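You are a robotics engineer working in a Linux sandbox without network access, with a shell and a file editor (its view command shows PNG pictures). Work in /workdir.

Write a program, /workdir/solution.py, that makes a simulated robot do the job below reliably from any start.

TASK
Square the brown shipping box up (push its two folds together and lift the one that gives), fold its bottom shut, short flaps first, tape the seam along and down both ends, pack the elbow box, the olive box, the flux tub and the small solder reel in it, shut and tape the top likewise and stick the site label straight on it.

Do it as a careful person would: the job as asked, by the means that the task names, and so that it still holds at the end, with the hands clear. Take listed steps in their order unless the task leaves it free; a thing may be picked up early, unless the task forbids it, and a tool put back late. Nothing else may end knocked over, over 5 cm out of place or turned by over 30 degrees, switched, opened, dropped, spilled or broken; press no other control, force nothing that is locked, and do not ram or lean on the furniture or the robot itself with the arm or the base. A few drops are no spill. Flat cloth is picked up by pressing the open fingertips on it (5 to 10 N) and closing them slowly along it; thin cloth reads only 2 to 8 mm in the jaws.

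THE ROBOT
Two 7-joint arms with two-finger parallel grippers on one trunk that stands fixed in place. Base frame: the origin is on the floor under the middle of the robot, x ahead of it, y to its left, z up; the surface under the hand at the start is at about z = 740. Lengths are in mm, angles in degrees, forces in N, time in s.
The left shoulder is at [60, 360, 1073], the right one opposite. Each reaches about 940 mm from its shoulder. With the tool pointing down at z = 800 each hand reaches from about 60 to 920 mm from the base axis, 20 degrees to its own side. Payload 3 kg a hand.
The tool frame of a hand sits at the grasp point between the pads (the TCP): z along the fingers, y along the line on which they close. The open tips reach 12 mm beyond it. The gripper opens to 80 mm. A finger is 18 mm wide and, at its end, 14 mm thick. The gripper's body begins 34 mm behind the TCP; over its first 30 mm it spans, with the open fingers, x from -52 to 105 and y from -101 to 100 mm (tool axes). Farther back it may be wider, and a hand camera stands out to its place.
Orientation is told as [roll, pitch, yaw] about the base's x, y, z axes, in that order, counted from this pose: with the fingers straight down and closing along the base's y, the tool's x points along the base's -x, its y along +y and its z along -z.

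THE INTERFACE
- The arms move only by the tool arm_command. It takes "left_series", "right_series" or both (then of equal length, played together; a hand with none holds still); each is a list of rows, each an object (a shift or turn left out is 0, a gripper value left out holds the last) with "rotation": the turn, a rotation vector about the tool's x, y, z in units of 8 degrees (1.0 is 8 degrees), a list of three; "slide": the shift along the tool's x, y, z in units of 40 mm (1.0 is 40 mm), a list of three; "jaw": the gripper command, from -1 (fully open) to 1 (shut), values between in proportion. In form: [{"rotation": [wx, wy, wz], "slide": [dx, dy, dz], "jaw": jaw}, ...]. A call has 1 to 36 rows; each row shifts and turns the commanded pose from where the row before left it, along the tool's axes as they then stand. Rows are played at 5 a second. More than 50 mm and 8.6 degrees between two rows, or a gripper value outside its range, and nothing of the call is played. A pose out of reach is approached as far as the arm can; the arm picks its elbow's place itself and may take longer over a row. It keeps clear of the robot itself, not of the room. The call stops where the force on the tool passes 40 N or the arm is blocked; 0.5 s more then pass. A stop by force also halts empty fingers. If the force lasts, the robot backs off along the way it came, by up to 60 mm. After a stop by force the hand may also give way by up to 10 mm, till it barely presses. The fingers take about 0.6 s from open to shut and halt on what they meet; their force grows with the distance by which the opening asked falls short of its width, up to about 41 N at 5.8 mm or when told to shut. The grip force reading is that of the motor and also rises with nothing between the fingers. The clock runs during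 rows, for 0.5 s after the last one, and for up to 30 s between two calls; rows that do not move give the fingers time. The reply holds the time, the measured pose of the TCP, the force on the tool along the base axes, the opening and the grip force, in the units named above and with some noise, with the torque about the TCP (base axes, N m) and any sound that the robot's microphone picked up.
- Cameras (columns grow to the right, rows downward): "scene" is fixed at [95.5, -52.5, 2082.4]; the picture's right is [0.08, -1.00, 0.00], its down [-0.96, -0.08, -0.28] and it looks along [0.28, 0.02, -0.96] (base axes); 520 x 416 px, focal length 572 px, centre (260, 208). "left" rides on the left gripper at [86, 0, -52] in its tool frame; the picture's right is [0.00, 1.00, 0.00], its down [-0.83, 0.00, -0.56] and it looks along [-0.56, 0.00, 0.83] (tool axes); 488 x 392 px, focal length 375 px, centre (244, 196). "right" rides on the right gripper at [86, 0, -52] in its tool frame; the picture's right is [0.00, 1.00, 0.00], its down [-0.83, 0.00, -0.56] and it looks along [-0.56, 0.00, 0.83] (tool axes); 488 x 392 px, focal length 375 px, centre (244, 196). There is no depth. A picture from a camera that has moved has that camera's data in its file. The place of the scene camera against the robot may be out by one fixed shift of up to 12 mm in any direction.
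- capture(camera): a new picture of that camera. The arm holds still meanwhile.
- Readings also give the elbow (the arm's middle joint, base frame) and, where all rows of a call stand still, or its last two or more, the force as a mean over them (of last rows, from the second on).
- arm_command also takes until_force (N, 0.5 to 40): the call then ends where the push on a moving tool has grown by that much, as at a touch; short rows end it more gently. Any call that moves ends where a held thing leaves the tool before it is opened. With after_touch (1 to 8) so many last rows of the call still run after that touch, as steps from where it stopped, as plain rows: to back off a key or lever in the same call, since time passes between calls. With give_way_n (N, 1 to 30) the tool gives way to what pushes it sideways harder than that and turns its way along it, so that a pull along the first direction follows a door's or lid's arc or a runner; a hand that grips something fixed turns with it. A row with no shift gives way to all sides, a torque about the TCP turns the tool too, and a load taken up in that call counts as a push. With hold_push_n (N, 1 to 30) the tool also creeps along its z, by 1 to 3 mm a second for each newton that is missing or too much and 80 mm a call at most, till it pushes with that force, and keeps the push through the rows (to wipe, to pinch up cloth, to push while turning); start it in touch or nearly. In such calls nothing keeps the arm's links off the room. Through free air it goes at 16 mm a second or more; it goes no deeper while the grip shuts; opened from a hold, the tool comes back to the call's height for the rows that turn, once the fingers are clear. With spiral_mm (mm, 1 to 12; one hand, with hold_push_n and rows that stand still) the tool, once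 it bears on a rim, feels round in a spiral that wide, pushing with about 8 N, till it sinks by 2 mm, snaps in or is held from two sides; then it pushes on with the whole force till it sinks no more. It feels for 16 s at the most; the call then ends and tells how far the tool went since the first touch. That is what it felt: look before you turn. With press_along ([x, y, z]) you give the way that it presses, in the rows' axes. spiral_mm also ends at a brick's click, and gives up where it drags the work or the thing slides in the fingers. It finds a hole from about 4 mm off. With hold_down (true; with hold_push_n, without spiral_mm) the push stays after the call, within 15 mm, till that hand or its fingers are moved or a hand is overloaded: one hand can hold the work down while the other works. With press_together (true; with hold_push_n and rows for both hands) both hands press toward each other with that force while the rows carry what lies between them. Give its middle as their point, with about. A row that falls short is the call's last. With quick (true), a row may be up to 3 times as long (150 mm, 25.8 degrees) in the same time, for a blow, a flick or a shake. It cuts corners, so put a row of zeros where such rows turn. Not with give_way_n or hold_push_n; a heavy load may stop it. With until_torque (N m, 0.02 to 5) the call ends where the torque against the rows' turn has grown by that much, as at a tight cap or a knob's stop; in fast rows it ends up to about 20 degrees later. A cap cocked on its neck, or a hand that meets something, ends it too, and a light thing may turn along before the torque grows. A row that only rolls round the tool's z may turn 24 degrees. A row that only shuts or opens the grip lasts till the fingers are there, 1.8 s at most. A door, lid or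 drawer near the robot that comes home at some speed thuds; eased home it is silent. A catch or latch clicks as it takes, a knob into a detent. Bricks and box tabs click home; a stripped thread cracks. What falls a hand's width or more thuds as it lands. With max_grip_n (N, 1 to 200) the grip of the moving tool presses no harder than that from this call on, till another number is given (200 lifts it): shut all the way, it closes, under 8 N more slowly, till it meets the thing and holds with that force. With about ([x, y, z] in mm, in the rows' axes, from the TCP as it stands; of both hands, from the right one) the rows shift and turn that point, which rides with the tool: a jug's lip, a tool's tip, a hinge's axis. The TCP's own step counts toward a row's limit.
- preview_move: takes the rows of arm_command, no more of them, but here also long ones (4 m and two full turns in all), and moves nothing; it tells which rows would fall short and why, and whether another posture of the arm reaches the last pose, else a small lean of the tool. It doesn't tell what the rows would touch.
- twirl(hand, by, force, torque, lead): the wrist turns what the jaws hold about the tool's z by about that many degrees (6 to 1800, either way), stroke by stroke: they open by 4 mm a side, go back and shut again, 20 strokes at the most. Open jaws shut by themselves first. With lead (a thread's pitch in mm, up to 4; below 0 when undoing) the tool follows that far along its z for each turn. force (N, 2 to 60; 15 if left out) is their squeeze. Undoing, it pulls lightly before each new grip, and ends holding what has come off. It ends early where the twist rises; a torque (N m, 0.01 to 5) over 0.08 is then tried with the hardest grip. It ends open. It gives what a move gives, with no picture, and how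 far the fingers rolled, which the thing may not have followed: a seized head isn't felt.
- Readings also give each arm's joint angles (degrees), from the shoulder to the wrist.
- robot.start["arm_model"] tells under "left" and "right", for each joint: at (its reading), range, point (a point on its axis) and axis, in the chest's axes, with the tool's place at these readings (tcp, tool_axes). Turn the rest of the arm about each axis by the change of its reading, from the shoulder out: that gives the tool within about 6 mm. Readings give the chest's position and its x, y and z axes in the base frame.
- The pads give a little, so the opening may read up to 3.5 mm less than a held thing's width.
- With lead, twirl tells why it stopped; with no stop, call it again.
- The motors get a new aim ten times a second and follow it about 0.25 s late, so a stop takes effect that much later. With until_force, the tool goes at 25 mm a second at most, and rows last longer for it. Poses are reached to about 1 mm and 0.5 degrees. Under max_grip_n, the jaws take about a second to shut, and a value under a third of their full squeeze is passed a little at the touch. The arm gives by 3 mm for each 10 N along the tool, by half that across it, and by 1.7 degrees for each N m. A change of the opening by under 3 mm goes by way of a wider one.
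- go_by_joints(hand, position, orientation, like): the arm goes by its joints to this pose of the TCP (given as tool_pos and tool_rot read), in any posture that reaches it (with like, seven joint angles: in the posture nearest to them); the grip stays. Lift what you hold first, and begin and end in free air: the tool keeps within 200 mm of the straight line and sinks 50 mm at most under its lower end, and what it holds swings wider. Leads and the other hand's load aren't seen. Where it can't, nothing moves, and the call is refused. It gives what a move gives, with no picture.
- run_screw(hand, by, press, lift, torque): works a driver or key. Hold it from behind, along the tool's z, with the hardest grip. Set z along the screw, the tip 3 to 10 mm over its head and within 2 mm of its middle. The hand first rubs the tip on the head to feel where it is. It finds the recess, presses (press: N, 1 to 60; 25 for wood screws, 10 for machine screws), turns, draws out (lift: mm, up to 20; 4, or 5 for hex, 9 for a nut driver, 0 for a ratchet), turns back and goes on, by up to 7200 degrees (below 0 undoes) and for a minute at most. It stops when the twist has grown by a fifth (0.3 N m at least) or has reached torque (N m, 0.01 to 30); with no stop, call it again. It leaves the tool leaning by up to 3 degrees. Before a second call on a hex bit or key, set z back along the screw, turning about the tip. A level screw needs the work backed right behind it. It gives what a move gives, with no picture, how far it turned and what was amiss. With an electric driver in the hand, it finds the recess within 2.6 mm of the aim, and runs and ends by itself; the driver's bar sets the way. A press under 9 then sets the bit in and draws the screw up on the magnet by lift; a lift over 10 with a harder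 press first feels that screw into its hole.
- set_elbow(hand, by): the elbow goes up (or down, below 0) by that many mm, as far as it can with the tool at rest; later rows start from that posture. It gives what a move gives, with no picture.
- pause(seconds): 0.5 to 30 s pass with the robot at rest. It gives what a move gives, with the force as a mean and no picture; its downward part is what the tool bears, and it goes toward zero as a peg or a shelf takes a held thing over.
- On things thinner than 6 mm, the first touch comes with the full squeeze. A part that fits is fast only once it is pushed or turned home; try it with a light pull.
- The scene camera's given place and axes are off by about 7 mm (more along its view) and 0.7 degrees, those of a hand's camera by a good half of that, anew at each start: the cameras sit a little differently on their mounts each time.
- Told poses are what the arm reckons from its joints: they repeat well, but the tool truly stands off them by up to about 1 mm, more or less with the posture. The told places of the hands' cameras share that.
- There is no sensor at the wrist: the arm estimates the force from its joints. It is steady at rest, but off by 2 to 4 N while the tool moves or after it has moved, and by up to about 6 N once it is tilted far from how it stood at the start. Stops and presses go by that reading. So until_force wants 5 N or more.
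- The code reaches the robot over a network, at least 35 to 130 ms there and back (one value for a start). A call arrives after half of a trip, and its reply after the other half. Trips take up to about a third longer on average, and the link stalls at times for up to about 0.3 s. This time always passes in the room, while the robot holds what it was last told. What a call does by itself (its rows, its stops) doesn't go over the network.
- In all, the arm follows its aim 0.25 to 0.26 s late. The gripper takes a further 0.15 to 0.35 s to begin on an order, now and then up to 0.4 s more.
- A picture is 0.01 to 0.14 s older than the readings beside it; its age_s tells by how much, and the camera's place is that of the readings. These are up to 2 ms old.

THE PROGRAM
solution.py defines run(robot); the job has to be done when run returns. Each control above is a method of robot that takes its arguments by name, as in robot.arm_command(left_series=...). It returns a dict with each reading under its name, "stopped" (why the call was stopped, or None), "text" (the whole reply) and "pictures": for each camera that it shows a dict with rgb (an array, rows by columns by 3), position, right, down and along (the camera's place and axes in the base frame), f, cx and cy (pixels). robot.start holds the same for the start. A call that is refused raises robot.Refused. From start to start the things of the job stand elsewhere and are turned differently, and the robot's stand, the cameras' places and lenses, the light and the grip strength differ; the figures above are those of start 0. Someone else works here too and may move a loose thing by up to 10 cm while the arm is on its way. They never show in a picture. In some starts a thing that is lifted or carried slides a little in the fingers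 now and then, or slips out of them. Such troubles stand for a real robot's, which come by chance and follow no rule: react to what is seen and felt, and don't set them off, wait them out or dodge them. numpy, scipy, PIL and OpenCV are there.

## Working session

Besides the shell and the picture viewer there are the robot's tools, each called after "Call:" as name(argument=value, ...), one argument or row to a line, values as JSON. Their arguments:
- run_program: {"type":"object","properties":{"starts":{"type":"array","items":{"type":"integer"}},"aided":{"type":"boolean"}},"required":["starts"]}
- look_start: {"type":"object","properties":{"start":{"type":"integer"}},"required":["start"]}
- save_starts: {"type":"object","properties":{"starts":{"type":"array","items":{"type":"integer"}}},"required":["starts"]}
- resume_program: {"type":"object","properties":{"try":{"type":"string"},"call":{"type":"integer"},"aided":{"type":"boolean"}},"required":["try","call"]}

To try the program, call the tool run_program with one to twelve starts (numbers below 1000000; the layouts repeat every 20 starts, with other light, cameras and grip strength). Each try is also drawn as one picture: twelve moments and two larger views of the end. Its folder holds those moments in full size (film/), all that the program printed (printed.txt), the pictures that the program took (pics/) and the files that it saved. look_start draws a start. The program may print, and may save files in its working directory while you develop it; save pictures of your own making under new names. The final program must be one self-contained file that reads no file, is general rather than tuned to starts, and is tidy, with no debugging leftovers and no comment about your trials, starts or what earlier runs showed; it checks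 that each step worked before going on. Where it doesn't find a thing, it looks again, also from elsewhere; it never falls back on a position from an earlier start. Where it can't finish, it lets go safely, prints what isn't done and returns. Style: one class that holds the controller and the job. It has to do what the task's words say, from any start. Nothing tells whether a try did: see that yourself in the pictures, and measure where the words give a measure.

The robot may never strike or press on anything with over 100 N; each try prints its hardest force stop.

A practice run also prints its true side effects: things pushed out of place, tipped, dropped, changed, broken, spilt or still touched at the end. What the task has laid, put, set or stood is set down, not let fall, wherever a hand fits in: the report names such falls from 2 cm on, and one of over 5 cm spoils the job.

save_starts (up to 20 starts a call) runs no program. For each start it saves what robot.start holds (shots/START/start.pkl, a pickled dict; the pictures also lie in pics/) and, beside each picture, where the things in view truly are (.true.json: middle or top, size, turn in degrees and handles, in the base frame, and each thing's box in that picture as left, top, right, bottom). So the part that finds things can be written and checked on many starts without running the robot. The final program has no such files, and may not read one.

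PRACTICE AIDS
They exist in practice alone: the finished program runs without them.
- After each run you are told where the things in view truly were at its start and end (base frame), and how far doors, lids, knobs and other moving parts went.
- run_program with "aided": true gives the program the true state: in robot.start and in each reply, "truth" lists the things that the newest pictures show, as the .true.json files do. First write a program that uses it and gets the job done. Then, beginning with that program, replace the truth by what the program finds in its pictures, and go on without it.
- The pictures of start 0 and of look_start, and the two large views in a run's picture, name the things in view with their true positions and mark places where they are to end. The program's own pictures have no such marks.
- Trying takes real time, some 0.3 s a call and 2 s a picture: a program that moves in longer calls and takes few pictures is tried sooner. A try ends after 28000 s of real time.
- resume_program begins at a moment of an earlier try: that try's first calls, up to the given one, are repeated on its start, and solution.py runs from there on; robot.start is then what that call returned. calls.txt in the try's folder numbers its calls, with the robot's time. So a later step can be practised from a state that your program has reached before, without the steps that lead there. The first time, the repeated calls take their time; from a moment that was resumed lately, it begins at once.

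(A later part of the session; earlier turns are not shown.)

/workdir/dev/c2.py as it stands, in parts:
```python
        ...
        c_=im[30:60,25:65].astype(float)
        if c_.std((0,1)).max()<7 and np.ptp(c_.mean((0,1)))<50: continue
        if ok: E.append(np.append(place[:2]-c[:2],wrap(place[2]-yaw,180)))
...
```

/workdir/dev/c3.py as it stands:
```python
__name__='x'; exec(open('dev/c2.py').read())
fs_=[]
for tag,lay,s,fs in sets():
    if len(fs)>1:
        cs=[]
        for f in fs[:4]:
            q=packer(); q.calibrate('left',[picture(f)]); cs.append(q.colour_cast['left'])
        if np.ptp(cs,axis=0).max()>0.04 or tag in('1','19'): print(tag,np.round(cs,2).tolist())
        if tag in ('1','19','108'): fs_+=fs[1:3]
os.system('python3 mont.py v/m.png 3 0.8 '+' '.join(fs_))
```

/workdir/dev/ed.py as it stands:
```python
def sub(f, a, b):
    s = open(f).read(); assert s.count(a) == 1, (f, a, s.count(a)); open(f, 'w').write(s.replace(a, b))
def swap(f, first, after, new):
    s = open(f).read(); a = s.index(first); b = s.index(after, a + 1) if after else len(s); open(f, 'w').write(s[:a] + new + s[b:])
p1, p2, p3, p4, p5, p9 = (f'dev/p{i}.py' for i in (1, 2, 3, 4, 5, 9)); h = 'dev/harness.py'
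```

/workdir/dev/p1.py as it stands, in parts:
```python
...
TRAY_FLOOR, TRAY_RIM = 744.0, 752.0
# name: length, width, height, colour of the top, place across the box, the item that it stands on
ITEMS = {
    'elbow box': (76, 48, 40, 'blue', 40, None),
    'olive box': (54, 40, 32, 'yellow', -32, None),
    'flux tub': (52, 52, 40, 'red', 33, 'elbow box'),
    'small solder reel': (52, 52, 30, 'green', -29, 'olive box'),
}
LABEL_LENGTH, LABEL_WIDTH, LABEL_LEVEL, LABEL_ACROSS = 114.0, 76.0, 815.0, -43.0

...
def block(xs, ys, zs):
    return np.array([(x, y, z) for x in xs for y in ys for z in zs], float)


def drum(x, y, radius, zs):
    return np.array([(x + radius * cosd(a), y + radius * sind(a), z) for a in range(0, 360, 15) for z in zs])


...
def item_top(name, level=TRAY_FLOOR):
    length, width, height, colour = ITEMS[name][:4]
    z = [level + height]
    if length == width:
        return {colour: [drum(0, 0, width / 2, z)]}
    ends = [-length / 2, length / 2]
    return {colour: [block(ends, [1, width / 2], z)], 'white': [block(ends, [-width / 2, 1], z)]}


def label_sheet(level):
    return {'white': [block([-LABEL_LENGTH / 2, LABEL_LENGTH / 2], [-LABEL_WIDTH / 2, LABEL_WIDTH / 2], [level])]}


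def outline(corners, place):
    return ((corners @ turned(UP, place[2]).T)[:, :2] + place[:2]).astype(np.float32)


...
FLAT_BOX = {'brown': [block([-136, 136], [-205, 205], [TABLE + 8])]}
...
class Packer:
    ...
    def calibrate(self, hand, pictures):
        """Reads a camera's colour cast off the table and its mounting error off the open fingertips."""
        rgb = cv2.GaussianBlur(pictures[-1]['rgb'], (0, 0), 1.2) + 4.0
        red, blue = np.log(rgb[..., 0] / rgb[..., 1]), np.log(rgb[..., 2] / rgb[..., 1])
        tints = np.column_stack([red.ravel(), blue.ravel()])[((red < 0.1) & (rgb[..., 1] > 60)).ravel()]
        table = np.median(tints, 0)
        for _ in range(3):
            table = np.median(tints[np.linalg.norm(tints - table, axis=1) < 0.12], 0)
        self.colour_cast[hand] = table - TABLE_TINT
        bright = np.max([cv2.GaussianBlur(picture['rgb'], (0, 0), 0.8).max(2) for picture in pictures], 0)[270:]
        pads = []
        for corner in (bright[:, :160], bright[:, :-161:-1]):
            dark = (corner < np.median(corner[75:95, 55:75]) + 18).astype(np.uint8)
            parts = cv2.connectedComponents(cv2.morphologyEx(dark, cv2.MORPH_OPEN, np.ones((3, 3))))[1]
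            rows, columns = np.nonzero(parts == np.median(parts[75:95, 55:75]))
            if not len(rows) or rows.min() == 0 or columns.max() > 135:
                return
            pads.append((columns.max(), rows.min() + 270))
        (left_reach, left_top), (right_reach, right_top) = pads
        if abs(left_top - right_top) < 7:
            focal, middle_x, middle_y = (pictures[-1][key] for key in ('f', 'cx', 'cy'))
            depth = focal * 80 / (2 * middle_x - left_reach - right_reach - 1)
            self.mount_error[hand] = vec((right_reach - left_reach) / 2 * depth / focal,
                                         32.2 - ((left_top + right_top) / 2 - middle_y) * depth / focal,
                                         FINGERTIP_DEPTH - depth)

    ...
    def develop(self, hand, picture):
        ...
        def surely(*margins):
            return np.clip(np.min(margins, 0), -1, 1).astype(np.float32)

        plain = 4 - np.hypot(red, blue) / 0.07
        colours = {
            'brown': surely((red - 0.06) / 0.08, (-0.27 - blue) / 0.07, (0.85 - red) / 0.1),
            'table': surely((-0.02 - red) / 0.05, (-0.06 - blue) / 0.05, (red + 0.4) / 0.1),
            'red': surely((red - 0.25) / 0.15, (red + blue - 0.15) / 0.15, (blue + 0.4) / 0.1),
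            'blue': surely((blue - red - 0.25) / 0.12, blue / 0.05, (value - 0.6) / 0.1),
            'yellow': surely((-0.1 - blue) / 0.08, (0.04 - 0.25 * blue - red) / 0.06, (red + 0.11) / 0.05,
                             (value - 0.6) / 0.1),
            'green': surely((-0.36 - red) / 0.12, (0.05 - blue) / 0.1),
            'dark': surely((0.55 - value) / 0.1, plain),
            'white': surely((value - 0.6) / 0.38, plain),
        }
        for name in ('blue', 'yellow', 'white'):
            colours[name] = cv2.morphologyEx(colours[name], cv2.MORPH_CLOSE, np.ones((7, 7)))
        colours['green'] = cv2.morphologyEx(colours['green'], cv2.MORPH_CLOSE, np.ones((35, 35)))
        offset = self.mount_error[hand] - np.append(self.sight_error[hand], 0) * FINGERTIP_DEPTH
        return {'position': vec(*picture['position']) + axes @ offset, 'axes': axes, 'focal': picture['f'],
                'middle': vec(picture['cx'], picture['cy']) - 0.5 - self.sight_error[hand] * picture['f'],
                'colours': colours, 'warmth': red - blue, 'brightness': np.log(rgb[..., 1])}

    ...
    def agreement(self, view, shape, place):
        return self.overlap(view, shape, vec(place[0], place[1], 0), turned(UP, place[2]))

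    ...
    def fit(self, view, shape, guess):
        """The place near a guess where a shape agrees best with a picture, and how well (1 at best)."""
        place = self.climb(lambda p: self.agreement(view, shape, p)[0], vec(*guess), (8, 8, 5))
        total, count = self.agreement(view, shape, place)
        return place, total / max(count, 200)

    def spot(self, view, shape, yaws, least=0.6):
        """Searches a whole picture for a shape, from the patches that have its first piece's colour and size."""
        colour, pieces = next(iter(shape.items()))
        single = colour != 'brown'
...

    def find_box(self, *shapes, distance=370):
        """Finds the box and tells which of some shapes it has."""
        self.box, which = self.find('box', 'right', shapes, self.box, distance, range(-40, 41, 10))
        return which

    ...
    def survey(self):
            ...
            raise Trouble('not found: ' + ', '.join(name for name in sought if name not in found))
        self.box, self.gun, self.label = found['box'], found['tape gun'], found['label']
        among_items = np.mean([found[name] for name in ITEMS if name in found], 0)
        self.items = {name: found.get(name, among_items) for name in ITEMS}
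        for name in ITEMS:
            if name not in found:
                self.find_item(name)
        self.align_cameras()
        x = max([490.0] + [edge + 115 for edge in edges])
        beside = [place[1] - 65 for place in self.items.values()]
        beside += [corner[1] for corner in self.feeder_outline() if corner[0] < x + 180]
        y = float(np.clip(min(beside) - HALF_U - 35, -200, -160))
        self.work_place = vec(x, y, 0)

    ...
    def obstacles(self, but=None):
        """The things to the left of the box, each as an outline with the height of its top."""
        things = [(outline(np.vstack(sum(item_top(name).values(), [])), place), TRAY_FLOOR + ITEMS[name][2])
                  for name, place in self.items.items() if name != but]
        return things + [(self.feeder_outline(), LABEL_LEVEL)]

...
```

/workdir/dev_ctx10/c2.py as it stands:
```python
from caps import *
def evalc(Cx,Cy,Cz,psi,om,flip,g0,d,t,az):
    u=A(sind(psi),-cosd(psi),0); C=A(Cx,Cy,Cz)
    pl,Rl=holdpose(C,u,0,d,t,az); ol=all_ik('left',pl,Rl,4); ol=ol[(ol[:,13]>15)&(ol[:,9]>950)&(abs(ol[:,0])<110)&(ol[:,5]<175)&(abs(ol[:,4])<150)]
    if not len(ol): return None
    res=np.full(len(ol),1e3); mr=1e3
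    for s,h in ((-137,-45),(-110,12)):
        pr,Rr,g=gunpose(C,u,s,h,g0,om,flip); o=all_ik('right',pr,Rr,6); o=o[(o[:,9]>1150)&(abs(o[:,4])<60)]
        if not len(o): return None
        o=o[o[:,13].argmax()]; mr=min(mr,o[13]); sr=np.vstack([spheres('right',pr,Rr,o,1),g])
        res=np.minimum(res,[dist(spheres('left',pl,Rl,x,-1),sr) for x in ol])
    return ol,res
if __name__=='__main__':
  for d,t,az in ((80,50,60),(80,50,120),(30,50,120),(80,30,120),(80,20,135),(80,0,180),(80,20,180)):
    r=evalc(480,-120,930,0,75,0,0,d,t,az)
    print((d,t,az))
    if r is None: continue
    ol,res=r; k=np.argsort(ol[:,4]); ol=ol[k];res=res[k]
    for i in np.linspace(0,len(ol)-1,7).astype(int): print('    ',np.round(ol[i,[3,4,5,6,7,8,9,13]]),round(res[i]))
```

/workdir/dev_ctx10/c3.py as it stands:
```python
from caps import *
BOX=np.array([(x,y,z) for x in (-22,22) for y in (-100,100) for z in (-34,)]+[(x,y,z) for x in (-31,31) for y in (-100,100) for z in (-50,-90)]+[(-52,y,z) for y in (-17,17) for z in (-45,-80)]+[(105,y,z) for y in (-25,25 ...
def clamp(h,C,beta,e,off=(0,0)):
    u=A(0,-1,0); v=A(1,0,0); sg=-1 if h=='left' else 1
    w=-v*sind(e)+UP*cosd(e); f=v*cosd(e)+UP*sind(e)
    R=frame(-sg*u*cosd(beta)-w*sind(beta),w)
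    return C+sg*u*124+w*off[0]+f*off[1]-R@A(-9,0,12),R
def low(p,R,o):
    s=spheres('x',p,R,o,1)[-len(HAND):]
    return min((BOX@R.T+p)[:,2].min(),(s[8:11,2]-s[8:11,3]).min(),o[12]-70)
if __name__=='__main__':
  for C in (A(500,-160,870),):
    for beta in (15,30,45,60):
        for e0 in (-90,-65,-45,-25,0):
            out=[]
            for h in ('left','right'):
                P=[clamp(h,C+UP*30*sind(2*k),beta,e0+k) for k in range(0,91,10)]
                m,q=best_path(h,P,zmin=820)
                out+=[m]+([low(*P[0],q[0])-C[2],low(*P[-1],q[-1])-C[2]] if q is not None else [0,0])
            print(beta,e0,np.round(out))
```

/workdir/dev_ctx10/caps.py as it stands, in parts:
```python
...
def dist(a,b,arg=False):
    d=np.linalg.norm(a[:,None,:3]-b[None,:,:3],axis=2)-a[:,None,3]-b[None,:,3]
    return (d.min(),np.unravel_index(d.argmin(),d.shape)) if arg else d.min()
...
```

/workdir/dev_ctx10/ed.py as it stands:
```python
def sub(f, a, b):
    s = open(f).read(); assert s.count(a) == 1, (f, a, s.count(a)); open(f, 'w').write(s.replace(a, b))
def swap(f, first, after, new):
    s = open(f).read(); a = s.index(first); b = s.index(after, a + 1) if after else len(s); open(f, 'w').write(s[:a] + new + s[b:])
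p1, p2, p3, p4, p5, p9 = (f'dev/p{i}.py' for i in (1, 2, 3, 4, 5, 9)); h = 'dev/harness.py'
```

View /workdir/v/m.png

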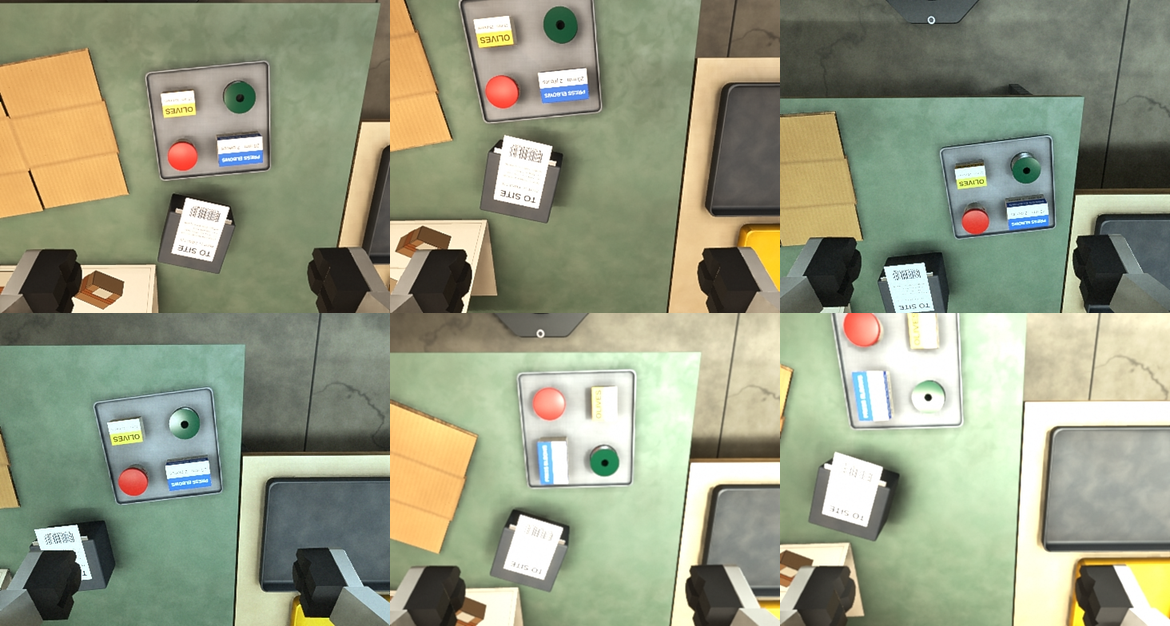

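```bash
cd /workdir && python3 - <<'E'
exec(open('dev/ed.py').read())
swap(p1, "        tints = np.column_stack([red.ravel()", "        self.colour_cast[hand] = table", """        tints = np.stack([red, blue], 2)[(red < 0.1) & (blue > -0.45) & (rgb[..., 1] > 60) & (rgb.max(2) < 250)]
        table = np.median(tints[tints.sum(1) <= np.percentile(tints.sum(1), 25)], 0)
        for _ in range(3):
            table = np.median(tints[np.linalg.norm(tints - table, axis=1) < 0.09], 0)
""")
sub(p1, """            'green': surely((-0.36 - red) / 0.12, (0.05 - blue) / 0.1),
""", """            'hole': surely((0.55 - value / cv2.morphologyEx(value, cv2.MORPH_CLOSE, np.ones((35, 35)))) / 0.12, plain + 8),
""")
sub(p1, """        colours['green'] = cv2.morphologyEx(colours['green'], cv2.MORPH_CLOSE, np.ones((35, 35)))
""", "")
sub(p1, "(52, 52, 30, 'green',", "(52, 52, 30, 'hole',")
sub(p1, "colour of the top,", "what marks its top,")
sub(p1, "return {colour: [drum(0, 0, width / 2, z)]}", "return {colour: [drum(0, 0, REEL_HOLE / 2 if colour == 'hole' else width / 2, z)]}")
sub(p1, "LABEL_LENGTH, LABEL_WIDTH, LABEL_LEVEL", "REEL_HOLE = 13.0\nLABEL_LENGTH, LABEL_WIDTH, LABEL_LEVEL")
sub(p1, "def label_sheet(level):", '''def item_outline(name, place):
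    length, width = ITEMS[name][:2]
    return outline(drum(0, 0, width / 2, [0]) if length == width else
                   block([-length / 2, length / 2], [-width / 2, width / 2], [0]), place)


def label_sheet(level):''')
sub(p1, """        things = [(outline(np.vstack(sum(item_top(name).values(), [])), place), TRAY_FLOOR + ITEMS[name][2])
""", """        things = [(item_outline(name, place), TRAY_FLOOR + ITEMS[name][2])
""")
sub(p1, "total / max(count, 200)", "total / max(count, 50)")
sub(p1, """        x = max([490.0] + [edge + 115 for edge in edges])
""", """        nearest = outline(FLAT_BOX['brown'][0], self.box)[:, 0].min()
        x = max([490.0] + [min(edge, nearest) + 115 for edge in edges])
""")
swap(p1, "        total, count = self.agreement(view, shape, place)\n        seen = self.fit", "    def find_box", """        total, count = self.agreement(view, shape, place)
        seen, match = self.fit(view, shape, place)
        gained = self.agreement(view, shape, seen)[0] - total
        return match > 0 and (gained < 0.04 * count or math.dist(seen[:2], place[:2]) < 12)

""")
s=open('dev/c2.py').read()
s=s.replace("max()<7 and","max()<12 and")
open('dev/c2.py','w').write(s)
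E
python3 dev/c3.py | cut -c1-100; cat > dev/c2.sh <<'E'
for n in 'olive box' 'elbow box' 'flux tub' 'small solder reel'; do python3 dev/c2.py "$n" & done; wait; python3 -c "
import cv2,numpy as np
cv2.imwrite('v/m.png',np.vstack([cv2.imread(f'v/{n}.png') for n in ('olive','elbow','flux','small')]))"
E
bash dev/c2.sh
```

```text
107 [[-0.04, 0.01], [-0.03, 0.04], [-0.03, 0.03], [-0.04, -0.0]]
118 [[0.01, -0.0], [0.01, 0.0], [0.01, -0.0], [0.03, -0.05]]
113 [[0.0, 0.07], [0.02, 0.09], [0.01, 0.08], [0.02, 0.03]]
110 [[0.02, -0.05], [0.03, -0.03], [0.03, -0.04], [0.04, -0.08]]
4 [[0.05, -0.01], [0.06, 0.01], [0.06, 0.01], [0.07, -0.03]]
3 [[0.02, -0.04], [0.03, -0.03], [0.03, -0.05], [0.04, -0.08]]
6 [[0.04, 0.02], [0.04, 0.05], [0.04, 0.04], [0.05, 0.0]]
0 [[-0.06, 0.02], [-0.05, 0.04], [-0.05, 0.02], [-0.04, -0.01]]
1 [[-0.13, 0.02], [-0.12, 0.02], [-0.12, 0.02], [-0.12, 0.02]]
19 [[-0.0, -0.06], [0.01, -0.04], [0.01, -0.05], [0.0, -0.05]]
flux tub 4 of 181 err [-1.2  0.2 17.7] [ 2.1  1.9 62.4] [ 9.3  5.7 89.8]
elbow box 11 of 193 err [-0.4  0.6  0.2] [1.8 1.7 0.6] [12.2  6.8  1.8]
olive box 10 of 155 err [-0.5 -0.2 -0. ] [2.  1.9 0.7] [7.  6.7 2.3]
small solder reel 141 of 181 err [ 0.3 -0.  12.6] [ 1.9  1.9 63.6] [ 5.7  6.6 88.2]
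```

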